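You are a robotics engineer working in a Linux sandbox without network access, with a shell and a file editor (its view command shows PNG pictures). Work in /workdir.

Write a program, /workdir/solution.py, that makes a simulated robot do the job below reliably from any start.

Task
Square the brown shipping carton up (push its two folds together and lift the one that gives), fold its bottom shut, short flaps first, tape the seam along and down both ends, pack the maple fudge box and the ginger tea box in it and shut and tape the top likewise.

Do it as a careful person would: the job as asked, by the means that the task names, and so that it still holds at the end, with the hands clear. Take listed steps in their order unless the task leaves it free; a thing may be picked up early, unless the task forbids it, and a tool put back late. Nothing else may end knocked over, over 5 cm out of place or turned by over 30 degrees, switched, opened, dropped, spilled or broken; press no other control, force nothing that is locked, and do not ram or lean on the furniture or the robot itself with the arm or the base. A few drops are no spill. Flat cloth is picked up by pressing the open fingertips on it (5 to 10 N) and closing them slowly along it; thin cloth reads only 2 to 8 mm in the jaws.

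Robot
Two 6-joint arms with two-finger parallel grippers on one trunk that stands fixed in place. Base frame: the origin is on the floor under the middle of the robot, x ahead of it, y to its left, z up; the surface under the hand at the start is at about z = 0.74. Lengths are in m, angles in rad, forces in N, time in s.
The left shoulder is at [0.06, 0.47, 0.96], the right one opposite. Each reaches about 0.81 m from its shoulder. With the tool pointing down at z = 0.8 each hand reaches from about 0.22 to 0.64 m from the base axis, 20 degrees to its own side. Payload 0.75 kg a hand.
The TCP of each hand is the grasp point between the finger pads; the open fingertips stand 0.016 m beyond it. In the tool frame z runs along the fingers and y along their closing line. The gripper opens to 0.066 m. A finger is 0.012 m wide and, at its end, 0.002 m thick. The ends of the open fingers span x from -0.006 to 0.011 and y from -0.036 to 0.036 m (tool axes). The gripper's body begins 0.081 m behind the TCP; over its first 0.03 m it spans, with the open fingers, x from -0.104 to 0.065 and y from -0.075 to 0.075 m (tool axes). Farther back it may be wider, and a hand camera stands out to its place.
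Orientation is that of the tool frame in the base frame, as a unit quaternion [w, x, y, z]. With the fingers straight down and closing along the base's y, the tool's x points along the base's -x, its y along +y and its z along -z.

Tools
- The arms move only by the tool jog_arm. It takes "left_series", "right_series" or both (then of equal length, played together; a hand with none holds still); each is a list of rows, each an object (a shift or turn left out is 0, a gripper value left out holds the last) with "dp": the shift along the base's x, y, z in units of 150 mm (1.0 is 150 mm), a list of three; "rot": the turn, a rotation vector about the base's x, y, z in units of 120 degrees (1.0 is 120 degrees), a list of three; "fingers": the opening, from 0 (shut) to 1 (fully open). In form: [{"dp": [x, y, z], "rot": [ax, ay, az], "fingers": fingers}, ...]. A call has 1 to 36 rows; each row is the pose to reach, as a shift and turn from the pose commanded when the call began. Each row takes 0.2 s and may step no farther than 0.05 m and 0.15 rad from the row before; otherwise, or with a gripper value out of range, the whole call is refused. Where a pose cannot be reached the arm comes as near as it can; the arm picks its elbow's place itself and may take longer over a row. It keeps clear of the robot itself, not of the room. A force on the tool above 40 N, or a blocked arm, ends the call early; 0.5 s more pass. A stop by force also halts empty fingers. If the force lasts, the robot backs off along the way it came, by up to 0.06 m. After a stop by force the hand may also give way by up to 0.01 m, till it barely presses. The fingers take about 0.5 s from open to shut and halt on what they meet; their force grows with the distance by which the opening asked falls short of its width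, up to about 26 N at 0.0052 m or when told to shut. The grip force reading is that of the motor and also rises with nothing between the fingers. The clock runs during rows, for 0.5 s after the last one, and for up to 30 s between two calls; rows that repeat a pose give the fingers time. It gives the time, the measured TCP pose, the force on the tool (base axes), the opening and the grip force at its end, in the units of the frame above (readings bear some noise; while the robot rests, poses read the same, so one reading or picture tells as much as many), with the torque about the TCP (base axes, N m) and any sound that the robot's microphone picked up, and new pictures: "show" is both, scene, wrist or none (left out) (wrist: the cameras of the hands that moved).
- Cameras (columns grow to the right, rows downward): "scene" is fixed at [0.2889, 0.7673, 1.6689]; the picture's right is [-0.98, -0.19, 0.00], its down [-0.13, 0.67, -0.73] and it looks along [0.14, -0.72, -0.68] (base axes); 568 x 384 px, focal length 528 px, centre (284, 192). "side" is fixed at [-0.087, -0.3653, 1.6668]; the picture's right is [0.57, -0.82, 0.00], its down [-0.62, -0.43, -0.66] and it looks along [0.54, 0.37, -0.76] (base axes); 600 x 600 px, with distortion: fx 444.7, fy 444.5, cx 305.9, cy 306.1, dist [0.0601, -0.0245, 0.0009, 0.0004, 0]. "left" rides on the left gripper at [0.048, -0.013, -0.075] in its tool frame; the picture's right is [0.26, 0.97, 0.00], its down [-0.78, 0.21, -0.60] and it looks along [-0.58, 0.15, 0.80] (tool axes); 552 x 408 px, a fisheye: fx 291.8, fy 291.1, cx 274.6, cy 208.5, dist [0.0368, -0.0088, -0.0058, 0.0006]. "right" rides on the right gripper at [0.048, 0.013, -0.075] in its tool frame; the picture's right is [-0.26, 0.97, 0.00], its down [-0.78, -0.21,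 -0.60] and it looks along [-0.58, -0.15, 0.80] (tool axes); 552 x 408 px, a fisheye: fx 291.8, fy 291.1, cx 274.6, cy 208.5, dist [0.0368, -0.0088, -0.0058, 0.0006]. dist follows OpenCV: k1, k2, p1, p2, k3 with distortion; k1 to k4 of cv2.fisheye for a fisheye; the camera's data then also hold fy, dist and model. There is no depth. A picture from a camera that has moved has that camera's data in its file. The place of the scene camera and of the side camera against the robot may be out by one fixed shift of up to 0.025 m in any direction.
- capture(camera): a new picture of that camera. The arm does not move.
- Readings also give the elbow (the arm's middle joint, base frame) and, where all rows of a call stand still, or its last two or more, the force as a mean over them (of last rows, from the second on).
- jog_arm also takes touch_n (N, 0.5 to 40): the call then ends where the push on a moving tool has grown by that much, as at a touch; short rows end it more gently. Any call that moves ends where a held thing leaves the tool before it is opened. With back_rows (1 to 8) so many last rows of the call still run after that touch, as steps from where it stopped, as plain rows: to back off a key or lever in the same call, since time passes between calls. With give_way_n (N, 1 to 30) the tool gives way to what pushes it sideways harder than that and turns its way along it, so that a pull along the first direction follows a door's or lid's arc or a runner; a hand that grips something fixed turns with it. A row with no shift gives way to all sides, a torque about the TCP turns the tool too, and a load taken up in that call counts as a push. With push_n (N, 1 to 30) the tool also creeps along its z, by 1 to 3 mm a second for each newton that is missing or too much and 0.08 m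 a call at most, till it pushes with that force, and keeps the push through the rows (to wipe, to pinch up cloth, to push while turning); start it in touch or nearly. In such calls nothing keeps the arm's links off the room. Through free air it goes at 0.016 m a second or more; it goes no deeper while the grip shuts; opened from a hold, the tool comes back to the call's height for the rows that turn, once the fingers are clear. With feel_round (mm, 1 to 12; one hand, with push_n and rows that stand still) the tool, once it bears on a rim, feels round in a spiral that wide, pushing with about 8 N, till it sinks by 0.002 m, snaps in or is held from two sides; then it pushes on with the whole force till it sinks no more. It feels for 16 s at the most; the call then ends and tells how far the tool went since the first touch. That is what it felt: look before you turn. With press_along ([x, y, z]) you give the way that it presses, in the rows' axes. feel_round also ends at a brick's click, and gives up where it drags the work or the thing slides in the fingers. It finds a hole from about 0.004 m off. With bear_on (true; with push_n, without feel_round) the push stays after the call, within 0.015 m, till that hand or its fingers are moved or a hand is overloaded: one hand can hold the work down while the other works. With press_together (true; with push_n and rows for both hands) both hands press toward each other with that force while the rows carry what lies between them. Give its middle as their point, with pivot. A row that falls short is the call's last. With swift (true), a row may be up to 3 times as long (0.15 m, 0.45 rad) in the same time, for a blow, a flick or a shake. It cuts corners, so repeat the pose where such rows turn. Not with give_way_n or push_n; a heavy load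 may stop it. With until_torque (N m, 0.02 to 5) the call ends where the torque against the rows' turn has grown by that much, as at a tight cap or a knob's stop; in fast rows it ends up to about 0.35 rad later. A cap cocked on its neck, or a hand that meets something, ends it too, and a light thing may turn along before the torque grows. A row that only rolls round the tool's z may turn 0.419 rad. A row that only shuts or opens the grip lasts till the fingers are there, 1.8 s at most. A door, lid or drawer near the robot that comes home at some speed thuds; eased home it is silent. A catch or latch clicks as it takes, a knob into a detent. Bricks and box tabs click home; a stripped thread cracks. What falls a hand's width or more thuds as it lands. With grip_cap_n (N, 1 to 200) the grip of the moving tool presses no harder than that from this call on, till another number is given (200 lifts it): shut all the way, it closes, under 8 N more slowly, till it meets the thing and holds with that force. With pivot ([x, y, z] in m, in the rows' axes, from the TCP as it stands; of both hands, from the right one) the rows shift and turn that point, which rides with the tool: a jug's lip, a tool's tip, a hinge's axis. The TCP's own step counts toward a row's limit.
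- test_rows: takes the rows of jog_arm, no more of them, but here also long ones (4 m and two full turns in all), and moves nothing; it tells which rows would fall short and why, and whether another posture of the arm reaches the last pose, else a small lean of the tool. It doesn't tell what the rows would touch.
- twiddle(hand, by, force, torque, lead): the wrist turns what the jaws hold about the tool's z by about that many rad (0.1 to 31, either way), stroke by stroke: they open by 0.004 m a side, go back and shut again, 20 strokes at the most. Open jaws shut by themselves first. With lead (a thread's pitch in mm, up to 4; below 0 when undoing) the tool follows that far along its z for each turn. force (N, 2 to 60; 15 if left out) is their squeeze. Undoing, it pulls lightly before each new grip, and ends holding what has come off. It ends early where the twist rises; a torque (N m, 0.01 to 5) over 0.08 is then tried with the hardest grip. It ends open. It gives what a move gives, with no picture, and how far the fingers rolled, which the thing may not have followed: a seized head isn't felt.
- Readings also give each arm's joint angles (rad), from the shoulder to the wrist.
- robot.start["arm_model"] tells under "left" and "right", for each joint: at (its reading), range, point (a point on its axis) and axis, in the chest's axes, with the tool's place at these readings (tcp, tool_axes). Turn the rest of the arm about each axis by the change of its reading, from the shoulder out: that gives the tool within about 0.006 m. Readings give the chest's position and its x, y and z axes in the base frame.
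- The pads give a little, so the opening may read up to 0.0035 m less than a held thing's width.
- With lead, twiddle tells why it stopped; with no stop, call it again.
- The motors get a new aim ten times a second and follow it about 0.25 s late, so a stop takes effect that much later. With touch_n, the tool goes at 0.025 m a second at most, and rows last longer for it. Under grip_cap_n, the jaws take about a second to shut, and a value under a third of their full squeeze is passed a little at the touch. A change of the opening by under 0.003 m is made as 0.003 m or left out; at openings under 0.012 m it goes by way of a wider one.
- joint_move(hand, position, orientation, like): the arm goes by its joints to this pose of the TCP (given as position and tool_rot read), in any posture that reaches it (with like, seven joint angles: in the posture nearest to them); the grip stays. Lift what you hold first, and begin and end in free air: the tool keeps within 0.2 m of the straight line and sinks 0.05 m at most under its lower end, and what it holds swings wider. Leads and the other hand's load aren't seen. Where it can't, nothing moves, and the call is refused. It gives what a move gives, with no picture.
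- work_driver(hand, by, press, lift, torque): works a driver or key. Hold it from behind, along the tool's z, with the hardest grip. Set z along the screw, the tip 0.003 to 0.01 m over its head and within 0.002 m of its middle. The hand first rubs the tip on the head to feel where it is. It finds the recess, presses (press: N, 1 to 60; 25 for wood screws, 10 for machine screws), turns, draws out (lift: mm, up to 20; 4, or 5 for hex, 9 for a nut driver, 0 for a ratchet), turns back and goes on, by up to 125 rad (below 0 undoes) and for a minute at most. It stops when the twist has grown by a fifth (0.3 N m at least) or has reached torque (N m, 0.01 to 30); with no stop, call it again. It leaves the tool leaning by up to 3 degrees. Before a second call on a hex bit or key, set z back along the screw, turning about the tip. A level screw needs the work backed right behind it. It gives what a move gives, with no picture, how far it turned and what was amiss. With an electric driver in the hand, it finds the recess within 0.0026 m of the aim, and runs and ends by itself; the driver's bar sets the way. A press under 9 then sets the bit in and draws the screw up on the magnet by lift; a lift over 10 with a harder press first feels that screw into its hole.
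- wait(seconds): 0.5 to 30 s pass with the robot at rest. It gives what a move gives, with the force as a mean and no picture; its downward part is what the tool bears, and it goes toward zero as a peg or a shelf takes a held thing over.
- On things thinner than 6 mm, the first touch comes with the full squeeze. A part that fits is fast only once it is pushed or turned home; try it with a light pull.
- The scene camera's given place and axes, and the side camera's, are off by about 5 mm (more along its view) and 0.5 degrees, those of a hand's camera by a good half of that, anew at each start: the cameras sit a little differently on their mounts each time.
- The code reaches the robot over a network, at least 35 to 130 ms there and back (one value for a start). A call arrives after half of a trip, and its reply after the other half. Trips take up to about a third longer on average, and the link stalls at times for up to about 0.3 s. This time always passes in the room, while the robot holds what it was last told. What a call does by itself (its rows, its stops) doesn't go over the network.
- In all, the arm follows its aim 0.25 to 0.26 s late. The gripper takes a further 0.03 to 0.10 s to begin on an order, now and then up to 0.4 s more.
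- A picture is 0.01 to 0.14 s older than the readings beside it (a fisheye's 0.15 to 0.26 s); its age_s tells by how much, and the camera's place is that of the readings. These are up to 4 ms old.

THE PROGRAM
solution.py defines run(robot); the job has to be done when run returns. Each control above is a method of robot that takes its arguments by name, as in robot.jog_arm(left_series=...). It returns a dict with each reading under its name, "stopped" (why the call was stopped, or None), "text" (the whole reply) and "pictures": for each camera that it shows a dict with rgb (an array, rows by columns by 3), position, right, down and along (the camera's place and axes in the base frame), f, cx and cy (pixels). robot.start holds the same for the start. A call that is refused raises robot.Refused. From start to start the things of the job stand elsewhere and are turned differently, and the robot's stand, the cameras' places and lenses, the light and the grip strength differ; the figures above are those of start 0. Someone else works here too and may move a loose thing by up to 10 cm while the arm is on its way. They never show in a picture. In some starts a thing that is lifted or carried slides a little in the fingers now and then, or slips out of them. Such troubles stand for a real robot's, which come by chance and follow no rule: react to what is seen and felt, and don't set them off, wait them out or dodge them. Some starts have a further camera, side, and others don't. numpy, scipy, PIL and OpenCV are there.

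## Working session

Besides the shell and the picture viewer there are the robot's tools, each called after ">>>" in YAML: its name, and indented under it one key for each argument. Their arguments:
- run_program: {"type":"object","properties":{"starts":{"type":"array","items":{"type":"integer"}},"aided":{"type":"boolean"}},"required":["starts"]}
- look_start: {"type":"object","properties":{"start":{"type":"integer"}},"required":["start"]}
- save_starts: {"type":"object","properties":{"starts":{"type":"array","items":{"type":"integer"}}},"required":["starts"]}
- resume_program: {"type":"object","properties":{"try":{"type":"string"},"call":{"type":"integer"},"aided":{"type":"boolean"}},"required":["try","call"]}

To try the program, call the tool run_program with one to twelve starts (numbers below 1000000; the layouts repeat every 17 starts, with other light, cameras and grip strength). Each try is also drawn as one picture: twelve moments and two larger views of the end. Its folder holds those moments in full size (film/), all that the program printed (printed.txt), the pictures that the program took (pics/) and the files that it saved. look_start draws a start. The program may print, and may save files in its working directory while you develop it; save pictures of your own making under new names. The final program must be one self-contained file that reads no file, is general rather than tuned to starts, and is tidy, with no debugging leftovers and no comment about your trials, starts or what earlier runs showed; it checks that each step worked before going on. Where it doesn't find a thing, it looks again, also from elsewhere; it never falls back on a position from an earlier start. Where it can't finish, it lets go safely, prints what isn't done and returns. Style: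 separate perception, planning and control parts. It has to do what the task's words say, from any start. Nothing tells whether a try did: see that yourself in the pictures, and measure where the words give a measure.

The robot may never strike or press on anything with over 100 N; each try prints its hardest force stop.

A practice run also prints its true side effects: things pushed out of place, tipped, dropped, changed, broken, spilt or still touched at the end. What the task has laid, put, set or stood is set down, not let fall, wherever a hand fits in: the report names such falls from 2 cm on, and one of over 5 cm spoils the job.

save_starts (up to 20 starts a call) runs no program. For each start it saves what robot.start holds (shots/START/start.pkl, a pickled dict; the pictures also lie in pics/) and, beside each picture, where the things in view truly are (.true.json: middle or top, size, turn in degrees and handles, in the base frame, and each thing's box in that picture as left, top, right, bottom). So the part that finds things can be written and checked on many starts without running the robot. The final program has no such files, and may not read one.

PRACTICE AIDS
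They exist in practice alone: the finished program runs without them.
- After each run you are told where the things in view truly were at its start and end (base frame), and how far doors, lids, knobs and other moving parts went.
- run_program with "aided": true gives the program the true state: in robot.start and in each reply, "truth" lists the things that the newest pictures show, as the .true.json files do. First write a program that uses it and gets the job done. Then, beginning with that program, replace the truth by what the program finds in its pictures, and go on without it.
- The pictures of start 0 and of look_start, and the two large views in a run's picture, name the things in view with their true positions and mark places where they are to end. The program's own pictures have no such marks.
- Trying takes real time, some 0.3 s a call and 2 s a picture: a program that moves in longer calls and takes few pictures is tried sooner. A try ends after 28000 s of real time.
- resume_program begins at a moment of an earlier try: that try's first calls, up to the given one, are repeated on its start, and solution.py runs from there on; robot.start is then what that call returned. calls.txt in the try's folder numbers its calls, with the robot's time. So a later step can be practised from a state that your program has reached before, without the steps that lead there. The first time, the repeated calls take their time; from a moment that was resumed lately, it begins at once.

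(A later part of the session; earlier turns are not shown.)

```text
truly, at the start (base frame, m): brown shipping carton middle [0.501, -0.223, 0.742], turned -74.0 degrees; maple fudge box middle [0.574, 0.091, 0.78], turned -149.0 degrees; brown shipping carton inside top [0.458, -0.235, 0.818], turned -74.0 degrees; ginger tea box middle [0.514, 0.192, 0.779], turned -149.0 degrees; brown shipping carton back bottom flap middle [0.457, -0.391, 0.751], turned to 0.0 degrees (shut 90.0, open 0.0); brown shipping carton front bottom flap middle [0.416, -0.247, 0.742], turned to 0.0 degrees (shut 90.0, open 0.0); brown shipping carton left bottom flap middle [0.41, -0.212, 0.748], turned to 0.0 degrees (shut 90.0, open 0.0); brown shipping carton back wall middle [0.542, -0.367, 0.751], turned to 178.0 degrees (shut 90.0, open 0.0); brown shipping carton left wall middle [0.492, -0.189, 0.748], turned to 2.0 degrees (shut 90.0, open 0.0); brown shipping carton back top flap middle [0.628, -0.343, 0.751], turned to 0.0 degrees (shut 90.0, open 0.0); brown shipping carton left top flap middle [0.574, -0.166, 0.748], turned to 0.0 degrees (shut 90.0, open 0.0); brown shipping carton front top flap middle [0.587, -0.199, 0.742], turned to 0.0 degrees (shut 90.0, open 0.0); red tape gun middle [0.493, -0.568, 0.769], turned -5.0 degrees
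truly, at the end (base frame, m): brown shipping carton middle [0.431, -0.221, 0.792], turned 175.0 degrees; maple fudge box middle [0.434, -0.107, 0.783], turned 176.0 degrees; brown shipping carton inside top [0.437, -0.144, 0.748], turned 175.0 degrees; ginger tea box middle [0.434, -0.175, 0.782], turned 173.0 degrees; red tape gun middle [0.482, -0.56, 0.769], turned -3.0 degrees; treat tray middle [0.548, 0.156, 0.745], turned -149.0 degrees; brown shipping carton back top flap middle [0.434, -0.105, 0.843], turned to 90.3 degrees (shut 90.0, open 0.0); brown shipping carton back wall middle [0.437, -0.067, 0.792], turned to 92.6 degrees (shut 90.0, open 0.0); brown shipping carton right top flap middle [0.361, -0.137, 0.839], turned to 90.0 degrees (shut 90.0, open 0.0); brown shipping carton left top flap middle [0.507, -0.151, 0.839], turned to 90.0 degrees (shut 90.0, open 0.0); brown shipping carton front top flap middle [0.434, -0.183, 0.843], turned to 90.2 degrees (shut 90.0, open 0.0); brown shipping carton back bottom flap middle [0.434, -0.105, 0.742], turned to 90.0 degrees (shut 90.0, open 0.0); brown shipping carton right wall middle [0.323, -0.135, 0.792], turned to 87.4 degrees (shut 90.0, open 0.0); brown shipping carton left wall middle [0.546, -0.153, 0.792], turned to 87.4 degrees (shut 90.0, open 0.0)
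truly, parts that move: brown shipping carton back bottom flap turns from 90 (shut) to 0 (open) degrees: 0 at the start, -5.5 to 90.3 on the way, 90 at the end; brown shipping carton front bottom flap turns from 90 (shut) to 0 (open) degrees: 0 at the start, 0 to 90.3 on the way, 90 at the end; brown shipping carton left bottom flap turns from 90 (shut) to 0 (open) degrees: 0 at the start, 0 to 101.8 on the way, 89.7 at the end; brown shipping carton back wall turns from 90 (shut) to 0 (open) degrees: 178 at the start, 45 to 178 on the way, 92.6 at the end; brown shipping carton left wall turns from 90 (shut) to 0 (open) degrees: 2 at the start, 2 to 135 on the way, 87.4 at the end; brown shipping carton back top flap turns from 90 (shut) to 0 (open) degrees: 0 at the start, -2.9 to 90.3 on the way, 90.3 at the end; brown shipping carton left top flap turns from 90 (shut) to 0 (open) degrees: 0 at the start, 0 to 95.8 on the way, 90 at the end; brown shipping carton front top flap turns from 90 (shut) to 0 (open) degrees: 0 at the start, -0.3 to 90.3 on the way, 90.2 at the end
The carton is packed and taped.

start 52: the program ran to its end; ended at 1074 s after 551 calls; force stops 0; side effects: none; picture: runs/076_start52/film.png
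truly, at the start (base frame, m): brown shipping carton middle [0.511, -0.21, 0.742], turned -94.0 degrees; maple fudge box middle [0.469, 0.084, 0.78], turned 132.0 degrees; brown shipping carton inside top [0.467, -0.206, 0.818], turned -94.0 degrees; ginger tea box middle [0.556, 0.162, 0.779], turned 132.0 degrees; brown shipping carton front bottom flap middle [0.422, -0.203, 0.742], turned to 0.0 degrees (shut 90.0, open 0.0); brown shipping carton left bottom flap middle [0.429, -0.168, 0.748], turned to 0.0 degrees (shut 90.0, open 0.0); brown shipping carton back bottom flap middle [0.411, -0.352, 0.751], turned to 0.0 degrees (shut 90.0, open 0.0); brown shipping carton left wall middle [0.514, -0.175, 0.748], turned to 2.0 degrees (shut 90.0, open 0.0); brown shipping carton back wall middle [0.499, -0.359, 0.751], turned to 178.0 degrees (shut 90.0, open 0.0); brown shipping carton left top flap middle [0.598, -0.181, 0.748], turned to 0.0 degrees (shut 90.0, open 0.0); brown shipping carton front top flap middle [0.6, -0.217, 0.742], turned to 0.0 degrees (shut 90.0, open 0.0); brown shipping carton back top flap middle [0.588, -0.366, 0.751], turned to 0.0 degrees (shut 90.0, open 0.0)
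truly, at the end (base frame, m): brown shipping carton middle [0.425, -0.238, 0.792], turned 175.0 degrees; maple fudge box middle [0.426, -0.123, 0.783], turned 177.0 degrees; brown shipping carton inside top [0.432, -0.161, 0.748], turned 175.0 degrees; ginger tea box middle [0.426, -0.192, 0.782], turned 173.0 degrees; red tape gun middle [0.472, -0.616, 0.769], turned 1.0 degrees; treat tray middle [0.521, 0.141, 0.745], turned 133.0 degrees; brown shipping carton back top flap middle [0.428, -0.122, 0.843], turned to 90.3 degrees (shut 90.0, open 0.0); brown shipping carton back wall middle [0.431, -0.084, 0.792], turned to 92.6 degrees (shut 90.0, open 0.0); brown shipping carton right top flap middle [0.355, -0.154, 0.839], turned to 90.0 degrees (shut 90.0, open 0.0); brown shipping carton left top flap middle [0.502, -0.169, 0.839], turned to 90.0 degrees (shut 90.0, open 0.0); brown shipping carton back bottom flap middle [0.428, -0.122, 0.742], turned to 90.0 degrees (shut 90.0, open 0.0); brown shipping carton front top flap middle [0.429, -0.2, 0.843], turned to 90.2 degrees (shut 90.0, open 0.0); brown shipping carton right wall middle [0.317, -0.152, 0.792], turned to 87.4 degrees (shut 90.0, open 0.0); brown shipping carton left wall middle [0.54, -0.17, 0.792], turned to 87.4 degrees (shut 90.0, open 0.0)
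truly, parts that move: brown shipping carton front bottom flap turns from 90 (shut) to 0 (open) degrees: 0 at the start, 0 to 90.3 on the way, 90 at the end; brown shipping carton left bottom flap turns from 90 (shut) to 0 (open) degrees: 0 at the start, 0 to 102.1 on the way, 89.7 at the end; brown shipping carton back bottom flap turns from 90 (shut) to 0 (open) degrees: 0 at the start, -5.4 to 90.3 on the way, 90 at the end; brown shipping carton left wall turns from 90 (shut) to 0 (open) degrees: 2 at the start, 2 to 135 on the way, 87.4 at the end; brown shipping carton back wall turns from 90 (shut) to 0 (open) degrees: 178 at the start, 45 to 178 on the way, 92.6 at the end; brown shipping carton left top flap turns from 90 (shut) to 0 (open) degrees: 0 at the start, 0 to 94.9 on the way, 90 at the end; brown shipping carton front top flap turns from 90 (shut) to 0 (open) degrees: 0 at the start, -1.3 to 90.3 on the way, 90.2 at the end; brown shipping carton back top flap turns from 90 (shut) to 0 (open) degrees: 0 at the start, -2.5 to 90.3 on the way, 90.3 at the end
The carton is packed and taped.

start 53: the program ran to its end; ended at 1031 s after 545 calls; force stops 0; side effects: none; picture: runs/076_start53/film.png
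truly, at the start (base frame, m): brown shipping carton middle [0.528, -0.19, 0.742], turned -91.0 degrees; maple fudge box middle [0.453, 0.144, 0.78], turned 0.0 degrees; brown shipping carton inside top [0.484, -0.189, 0.818], turned -91.0 degrees; ginger tea box middle [0.453, 0.027, 0.779], turned 0.0 degrees; brown shipping carton front bottom flap middle [0.439, -0.189, 0.742], turned to 0.0 degrees (shut 90.0, open 0.0); brown shipping carton left bottom flap middle [0.444, -0.154, 0.748], turned to 0.0 degrees (shut 90.0, open 0.0); brown shipping carton back bottom flap middle [0.437, -0.338, 0.751], turned to 0.0 degrees (shut 90.0, open 0.0); brown shipping carton right bottom flap middle [0.44, -0.374, 0.744], turned to -0.0 degrees (shut 90.0, open 0.0); treat tray middle [0.453, 0.082, 0.745], turned 0.0 degrees; brown shipping carton left wall middle [0.529, -0.155, 0.748], turned to 2.0 degrees (shut 90.0, open 0.0); brown shipping carton back wall middle [0.526, -0.34, 0.751], turned to 178.0 degrees (shut 90.0, open 0.0); brown shipping carton right wall middle [0.525, -0.375, 0.744], turned to 2.0 degrees (shut 90.0, open 0.0); brown shipping carton left top flap middle [0.614, -0.156, 0.748], turned to 0.0 degrees (shut 90.0, open 0.0); brown shipping carton front top flap middle [0.617, -0.191, 0.742], turned to 0.0 degrees (shut 90.0, open 0.0); brown shipping carton back top flap middle [0.615, -0.341, 0.751], turned to 0.0 degrees (shut 90.0, open 0.0); brown shipping carton right top flap middle [0.61, -0.376, 0.744], turned to -0.0 degrees (shut 90.0, open 0.0)
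truly, at the end (base frame, m): brown shipping carton middle [0.426, -0.249, 0.792], turned 175.0 degrees; maple fudge box middle [0.432, -0.137, 0.783], turned -3.0 degrees; brown shipping carton inside top [0.433, -0.173, 0.748], turned 175.0 degrees; ginger tea box middle [0.427, -0.204, 0.782], turned -5.0 degrees; treat tray middle [0.456, 0.089, 0.745], turned 1.0 degrees; red tape gun middle [0.511, -0.538, 0.769], turned -4.0 degrees; brown shipping carton back top flap middle [0.43, -0.134, 0.843], turned to 90.3 degrees (shut 90.0, open 0.0); brown shipping carton back wall middle [0.434, -0.096, 0.792], turned to 92.4 degrees (shut 90.0, open 0.0); brown shipping carton right top flap middle [0.357, -0.165, 0.839], turned to 90.0 degrees (shut 90.0, open 0.0); brown shipping carton front top flap middle [0.429, -0.211, 0.843], turned to 90.2 degrees (shut 90.0, open 0.0); brown shipping carton left top flap middle [0.503, -0.18, 0.839], turned to 90.0 degrees (shut 90.0, open 0.0); brown shipping carton right wall middle [0.318, -0.163, 0.792], turned to 87.6 degrees (shut 90.0, open 0.0); brown shipping carton back bottom flap middle [0.43, -0.134, 0.742], turned to 90.0 degrees (shut 90.0, open 0.0); brown shipping carton right bottom flap middle [0.357, -0.165, 0.745], turned to 89.7 degrees (shut 90.0, open 0.0); brown shipping carton left wall middle [0.541, -0.182, 0.792], turned to 87.6 degrees (shut 90.0, open 0.0)
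truly, parts that move: brown shipping carton front bottom flap turns from 90 (shut) to 0 (open) degrees: 0 at the start, 0 to 90.3 on the way, 90 at the end; brown shipping carton left bottom flap turns from 90 (shut) to 0 (open) degrees: 0 at the start, 0 to 101.8 on the way, 89.7 at the end; brown shipping carton back bottom flap turns from 90 (shut) to 0 (open) degrees: 0 at the start, -5.5 to 90.3 on the way, 90 at the end; brown shipping carton right bottom flap turns from 90 (shut) to 0 (open) degrees: -0 at the start, -0 to 100.4 on the way, 89.7 at the end; brown shipping carton left wall turns from 90 (shut) to 0 (open) degrees: 2 at the start, 2 to 135 on the way, 87.6 at the end; brown shipping carton back wall turns from 90 (shut) to 0 (open) degrees: 178 at the start, 45 to 178 on the way, 92.4 at the end; brown shipping carton right wall turns from 90 (shut) to 0 (open) degrees: 2 at the start, 2 to 135 on the way, 87.6 at the end; brown shipping carton left top flap turns from 90 (shut) to 0 (open) degrees: 0 at the start, 0 to 94.5 on the way, 90 at the end
The carton is packed and taped.

start 54: the program ran to its end; ended at 1018 s after 537 calls; force stops 0; side effects: none; picture: runs/076_start54/film.png
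truly, at the start (base frame, m): brown shipping carton middle [0.32, -0.175, 0.742], turned -90.0 degrees; maple fudge box middle [0.318, 0.099, 0.78], turned 122.0 degrees; brown shipping carton inside top [0.275, -0.175, 0.818], turned -90.0 degrees; ginger tea box middle [0.418, 0.161, 0.779], turned 122.0 degrees; treat tray middle [0.371, 0.132, 0.745], turned 122.0 degrees; brown shipping carton back top flap middle [0.409, -0.325, 0.751], turned to 0.0 degrees (shut 90.0, open 0.0); brown shipping carton back wall middle [0.32, -0.325, 0.751], turned to 178.0 degrees (shut 90.0, open 0.0); brown shipping carton right top flap middle [0.405, -0.36, 0.744], turned to -0.0 degrees (shut 90.0, open 0.0); brown shipping carton left wall middle [0.32, -0.14, 0.748], turned to 2.0 degrees (shut 90.0, open 0.0); brown shipping carton left top flap middle [0.405, -0.14, 0.748], turned to 0.0 degrees (shut 90.0, open 0.0); brown shipping carton left bottom flap middle [0.235, -0.14, 0.748], turned to 0.0 degrees (shut 90.0, open 0.0); brown shipping carton back bottom flap middle [0.231, -0.325, 0.751], turned to 0.0 degrees (shut 90.0, open 0.0); brown shipping carton front top flap middle [0.409, -0.175, 0.742], turned to 0.0 degrees (shut 90.0, open 0.0); carton leaflet middle [0.66, -0.25, 0.873], turned -90.0 degrees; brown shipping carton front bottom flap middle [0.231, -0.175, 0.742], turned to 0.0 degrees (shut 90.0, open 0.0); red tape gun middle [0.36, -0.57, 0.769], turned 0.0 degrees
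truly, at the end (base frame, m): brown shipping carton middle [0.422, -0.222, 0.792], turned 177.0 degrees; maple fudge box middle [0.42, -0.11, 0.783], turned 178.0 degrees; brown shipping carton inside top [0.426, -0.146, 0.748], turned 177.0 degrees; ginger tea box middle [0.418, -0.175, 0.782], turned 178.0 degrees; red tape gun middle [0.348, -0.567, 0.769], turned 1.0 degrees; treat tray middle [0.374, 0.145, 0.745], turned 122.0 degrees; brown shipping carton back top flap middle [0.421, -0.107, 0.843], turned to 90.3 degrees (shut 90.0, open 0.0); brown shipping carton back wall middle [0.423, -0.069, 0.792], turned to 92.5 degrees (shut 90.0, open 0.0); brown shipping carton right top flap middle [0.349, -0.141, 0.839], turned to 90.0 degrees (shut 90.0, open 0.0); brown shipping carton right wall middle [0.311, -0.14, 0.792], turned to 87.5 degrees (shut 90.0, open 0.0); brown shipping carton left top flap middle [0.496, -0.151, 0.839], turned to 90.0 degrees (shut 90.0, open 0.0); brown shipping carton front top flap middle [0.424, -0.184, 0.843], turned to 90.2 degrees (shut 90.0, open 0.0); brown shipping carton back bottom flap middle [0.421, -0.107, 0.742], turned to 90.0 degrees (shut 90.0, open 0.0)
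truly, parts that move: brown shipping carton back top flap turns from 90 (shut) to 0 (open) degrees: 0 at the start, -1.4 to 90.3 on the way, 90.3 at the end; brown shipping carton back wall turns from 90 (shut) to 0 (open) degrees: 178 at the start, 45 to 178 on the way, 92.5 at the end; brown shipping carton right top flap turns from 90 (shut) to 0 (open) degrees: -0 at the start, -0 to 102.1 on the way, 90 at the end; brown shipping carton left wall turns from 90 (shut) to 0 (open) degrees: 2 at the start, 2 to 135 on the way, 87.5 at the end; brown shipping carton left top flap turns from 90 (shut) to 0 (open) degrees: 0 at the start, 0 to 95.2 on the way, 90 at the end; brown shipping carton left bottom flap turns from 90 (shut) to 0 (open) degrees: 0 at the start, 0 to 102.3 on the way, 89.7 at the end; brown shipping carton back bottom flap turns from 90 (shut) to 0 (open) degrees: 0 at the start, -5.2 to 90.3 on the way, 90 at the end; brown shipping carton front top flap turns from 90 (shut) to 0 (open) degrees: 0 at the start, -1.1 to 90.3 on the way, 90.2 at the end
The carton is packed and taped.
```

```bash
cd /workdir; ls runs/076_start44 runs/076_start44/film | head -50; cat runs/076_start44/printed.txt | tail -40; tail -60 runs/076_start44/calls.txt; cat src/[a-f]_*.py | cmp - solution.py && echo same
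```

```text
runs/076_start44:
calls.txt
film
film.png
pics
printed.txt
solution.py

runs/076_start44/film:
00_0s.png
01_34s.png
02_65s.png
03_140s.png
04_176s.png
05_249s.png
06_307s.png
07_442s.png
08_561s.png
09_794s.png
10_934s.png
11_1088s.png
Setback while trying to tape the bottom: a move ended early (stopped in row 18 (right hand): the held thing left the tool; the commanded pose is now the measured one)
Setback while trying to turn the carton over: the carton is not seen as it should be
Setback while trying to turn the carton over: the carton is not seen as it should be
Setback while trying to turn the carton over: the carton is not seen as it should be
Setback while trying to turn the carton over: the carton is not seen as it should be
Setback while trying to turn the carton over: the carton is not seen as it should be
Setback while trying to turn the carton over: the carton is not seen as it should be
Not done: turn the carton over, pack the maple fudge box, pack the ginger tea box, fold the top shut, tape the top, put the tray back, put the tape gun back
518 1007.8 s capture
519 1011.1 s joint_move
520 1012.4 s joint_move
521 1013.4 s wait
522 1013.5 s capture
523 1013.6 s capture
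524 1017.7 s joint_move
525 1019.1 s joint_move
526 1020.2 s wait
527 1020.2 s capture
528 1020.3 s capture
529 1024.0 s joint_move
530 1025.0 s joint_move
531 1026.0 s wait
532 1026.1 s capture
533 1026.2 s capture
534 1030.5 s joint_move
535 1032.1 s joint_move
536 1033.2 s wait
537 1033.2 s capture
538 1033.3 s capture
539 1037.5 s joint_move
540 1038.7 s joint_move
541 1039.8 s wait
542 1039.8 s capture
543 1039.9 s capture
544 1044.2 s jog_arm
545 1046.4 s jog_arm
546 1047.3 s joint_move
547 1048.3 s joint_move
548 1049.3 s wait
549 1049.4 s capture
550 1049.5 s capture
551 1053.0 s joint_move
552 1054.2 s joint_move
553 1055.2 s wait
554 1055.3 s capture
555 1055.4 s capture
556 1059.4 s joint_move
557 1060.8 s joint_move
558 1061.9 s wait
559 1062.0 s capture
560 1062.0 s capture
561 1065.7 s joint_move
562 1066.7 s joint_move
563 1067.8 s wait
564 1067.8 s capture
565 1067.9 s capture
566 1071.9 s joint_move
567 1073.6 s joint_move
568 1074.7 s wait
569 1074.7 s capture
570 1074.8 s capture
571 1079.0 s joint_move
572 1080.3 s joint_move
573 1081.3 s wait
574 1081.4 s capture
575 1081.5 s capture
576 1085.8 s jog_arm
577 1087.9 s jog_arm
same
```

```bash
cd /workdir; wc -l src/*
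```

```text
   216 src/a_geo.py
   321 src/b_see.py
   216 src/c_things.py
   593 src/d_plan.py
   244 src/e_ctl.py
   571 src/f_job.py
   130 src/z_dev.py
  2291 total
```

View /workdir/runs/076_start44/film.png

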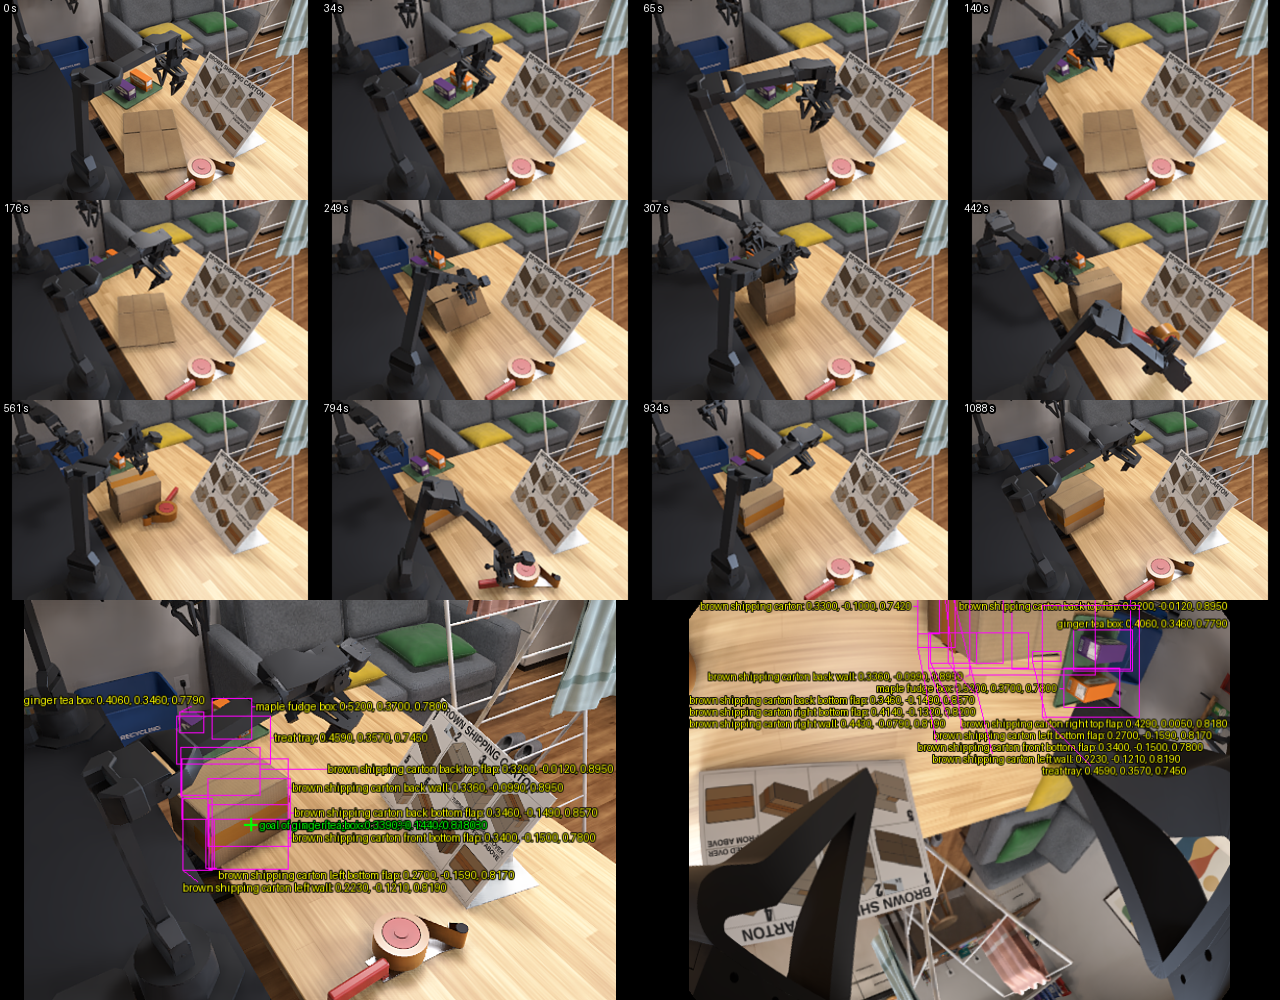

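```bash
cd /workdir; awk '$2>500 && $2<860' runs/076_start44/calls.txt | grep -v -E "wait|capture" | tr '\n' ';' | sed 's/ s / /g'; echo; ls runs/076_start44/pics | wc -l; ls runs/076_start44/pics | tr '\n' ' ' | sed 's/[0-9a-z_]*\.json//g' | cut -c1-3000
```

```text
263 500.1 jog_arm;264 502.3 jog_arm;265 504.6 jog_arm;266 508.6 jog_arm;267 513.2 jog_arm;268 515.4 jog_arm;269 517.4 jog_arm;270 520.4 jog_arm;271 522.1 jog_arm;272 524.9 joint_move;273 526.7 joint_move;274 528.2 jog_arm;278 531.9 joint_move;279 532.6 joint_move;283 536.2 joint_move;284 540.5 joint_move;288 543.1 jog_arm;289 547.4 joint_move;292 561.3 joint_move;295 564.4 joint_move;298 566.9 joint_move;301 592.8 joint_move;302 594.8 jog_arm;305 603.2 jog_arm;306 605.4 jog_arm;307 607.2 jog_arm;308 608.3 joint_move;309 609.7 jog_arm;312 623.4 joint_move;315 626.5 joint_move;318 629.0 joint_move;321 652.7 joint_move;322 654.4 jog_arm;323 655.2 jog_arm;326 663.4 jog_arm;327 665.5 jog_arm;328 667.3 jog_arm;329 668.5 joint_move;330 669.8 jog_arm;333 674.5 joint_move;336 677.6 joint_move;339 680.1 joint_move;342 710.0 joint_move;343 712.4 jog_arm;344 713.1 jog_arm;347 717.9 jog_arm;348 725.7 jog_arm;349 731.2 jog_arm;350 732.2 jog_arm;351 736.2 jog_arm;352 737.6 jog_arm;353 738.7 joint_move;354 740.1 jog_arm;357 754.5 joint_move;360 757.6 joint_move;363 760.0 joint_move;366 787.5 joint_move;367 789.7 jog_arm;370 794.2 jog_arm;371 799.0 jog_arm;372 803.0 jog_arm;373 804.3 jog_arm;374 805.5 joint_move;375 806.7 jog_arm;378 822.6 joint_move;379 825.1 joint_move;380 828.7 jog_arm;381 829.5 jog_arm;385 833.9 jog_arm;386 836.0 joint_move;387 837.9 joint_move;391 842.6 joint_move;392 843.9 joint_move;396 849.2 joint_move;397 850.6 joint_move;401 855.5 joint_move;402 856.5 joint_move;
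328
 000_left.png  000_right.png  000_scene.png  000_side.png  003_right.png  007_right.png  012_left.png  015_left.png  020_right.png  024_right.png  027_right.png  031_right.png  034_right.png  038_right.png  041_left.png  045_left.png  048_left.png  052_left.png  055_left.png  059_left.png  063_right.png  067_right.png  070_right.png  074_right.png  079_right.png  080_left.png  084_left.png  088_left.png  101_left.png  105_left.png  106_right.png  111_right.png  122_left.png  123_right.png  127_left.png  128_right.png  135_left.png  136_right.png  147_left.png  148_right.png  153_left.png  154_right.png  176_left.png  177_right.png  183_right.png  193_left.png  194_right.png  199_left.png  200_right.png  212_left.png  233_left.png  234_right.png  237_right.png  242_left.png  243_right.png  255_left.png  256_right.png  261_left.png  266_right.png  271_right.png  278_right.png  281_right.png  289_right.png  315_left.png  316_right.png  320_left.png  321_right.png  325_left.png  326_right.png  330_right.png  334_right.png  337_right.png  340_right.png  345_right.png  352_right.png  356_right.png  359_right.png  362_right.png  367_right.png  375_right.png  378_right.png  381_right.png  384_right.png  390_right.png  400_right.png  404_right.png  407_right.png  410_right.png  414_right.png  423_right.png  429_left.png  430_right.png  436_left.png  437_right.png  441_left.png  442_right.png  446_left.png  447_right.png  451_left.png  452_right.png  456_left.png  457_right.png  461_left.png  462_right.png  468_left.png  469_right.png  474_left.png  475_right.png  479_left.png  480_right.png  484_left.png  485_right.png  489_left.png  490_right.png  494_left.png  495_right.png  501_left.png  502_right.png  506_left.png  507_right.png  512_left.png  513_right.png  517_left.png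  518_right.png  522_left.png  523_right.png  527_left.png  528_right.png  534_left.png  535_right.png  539_left.png  540_right.png  544_left.png  545_right.png  550_left.png  551_right.png  555_left.png  556_right.png  560_left.png  561_right.png  567_left.png  568_right.png  572_left.png  573_right.png  577_left.png  578_right.png  582_left.png  583_right.png  587_left.png  588_right.png  593_left.png  594_right.png  600_left.png  601_right.png  605_left.png  606_right.png  610_left.png  611_right.png  615_left.png  616_right.png  620_left.png  621_right.png  625_left.png  626_right.png 
```

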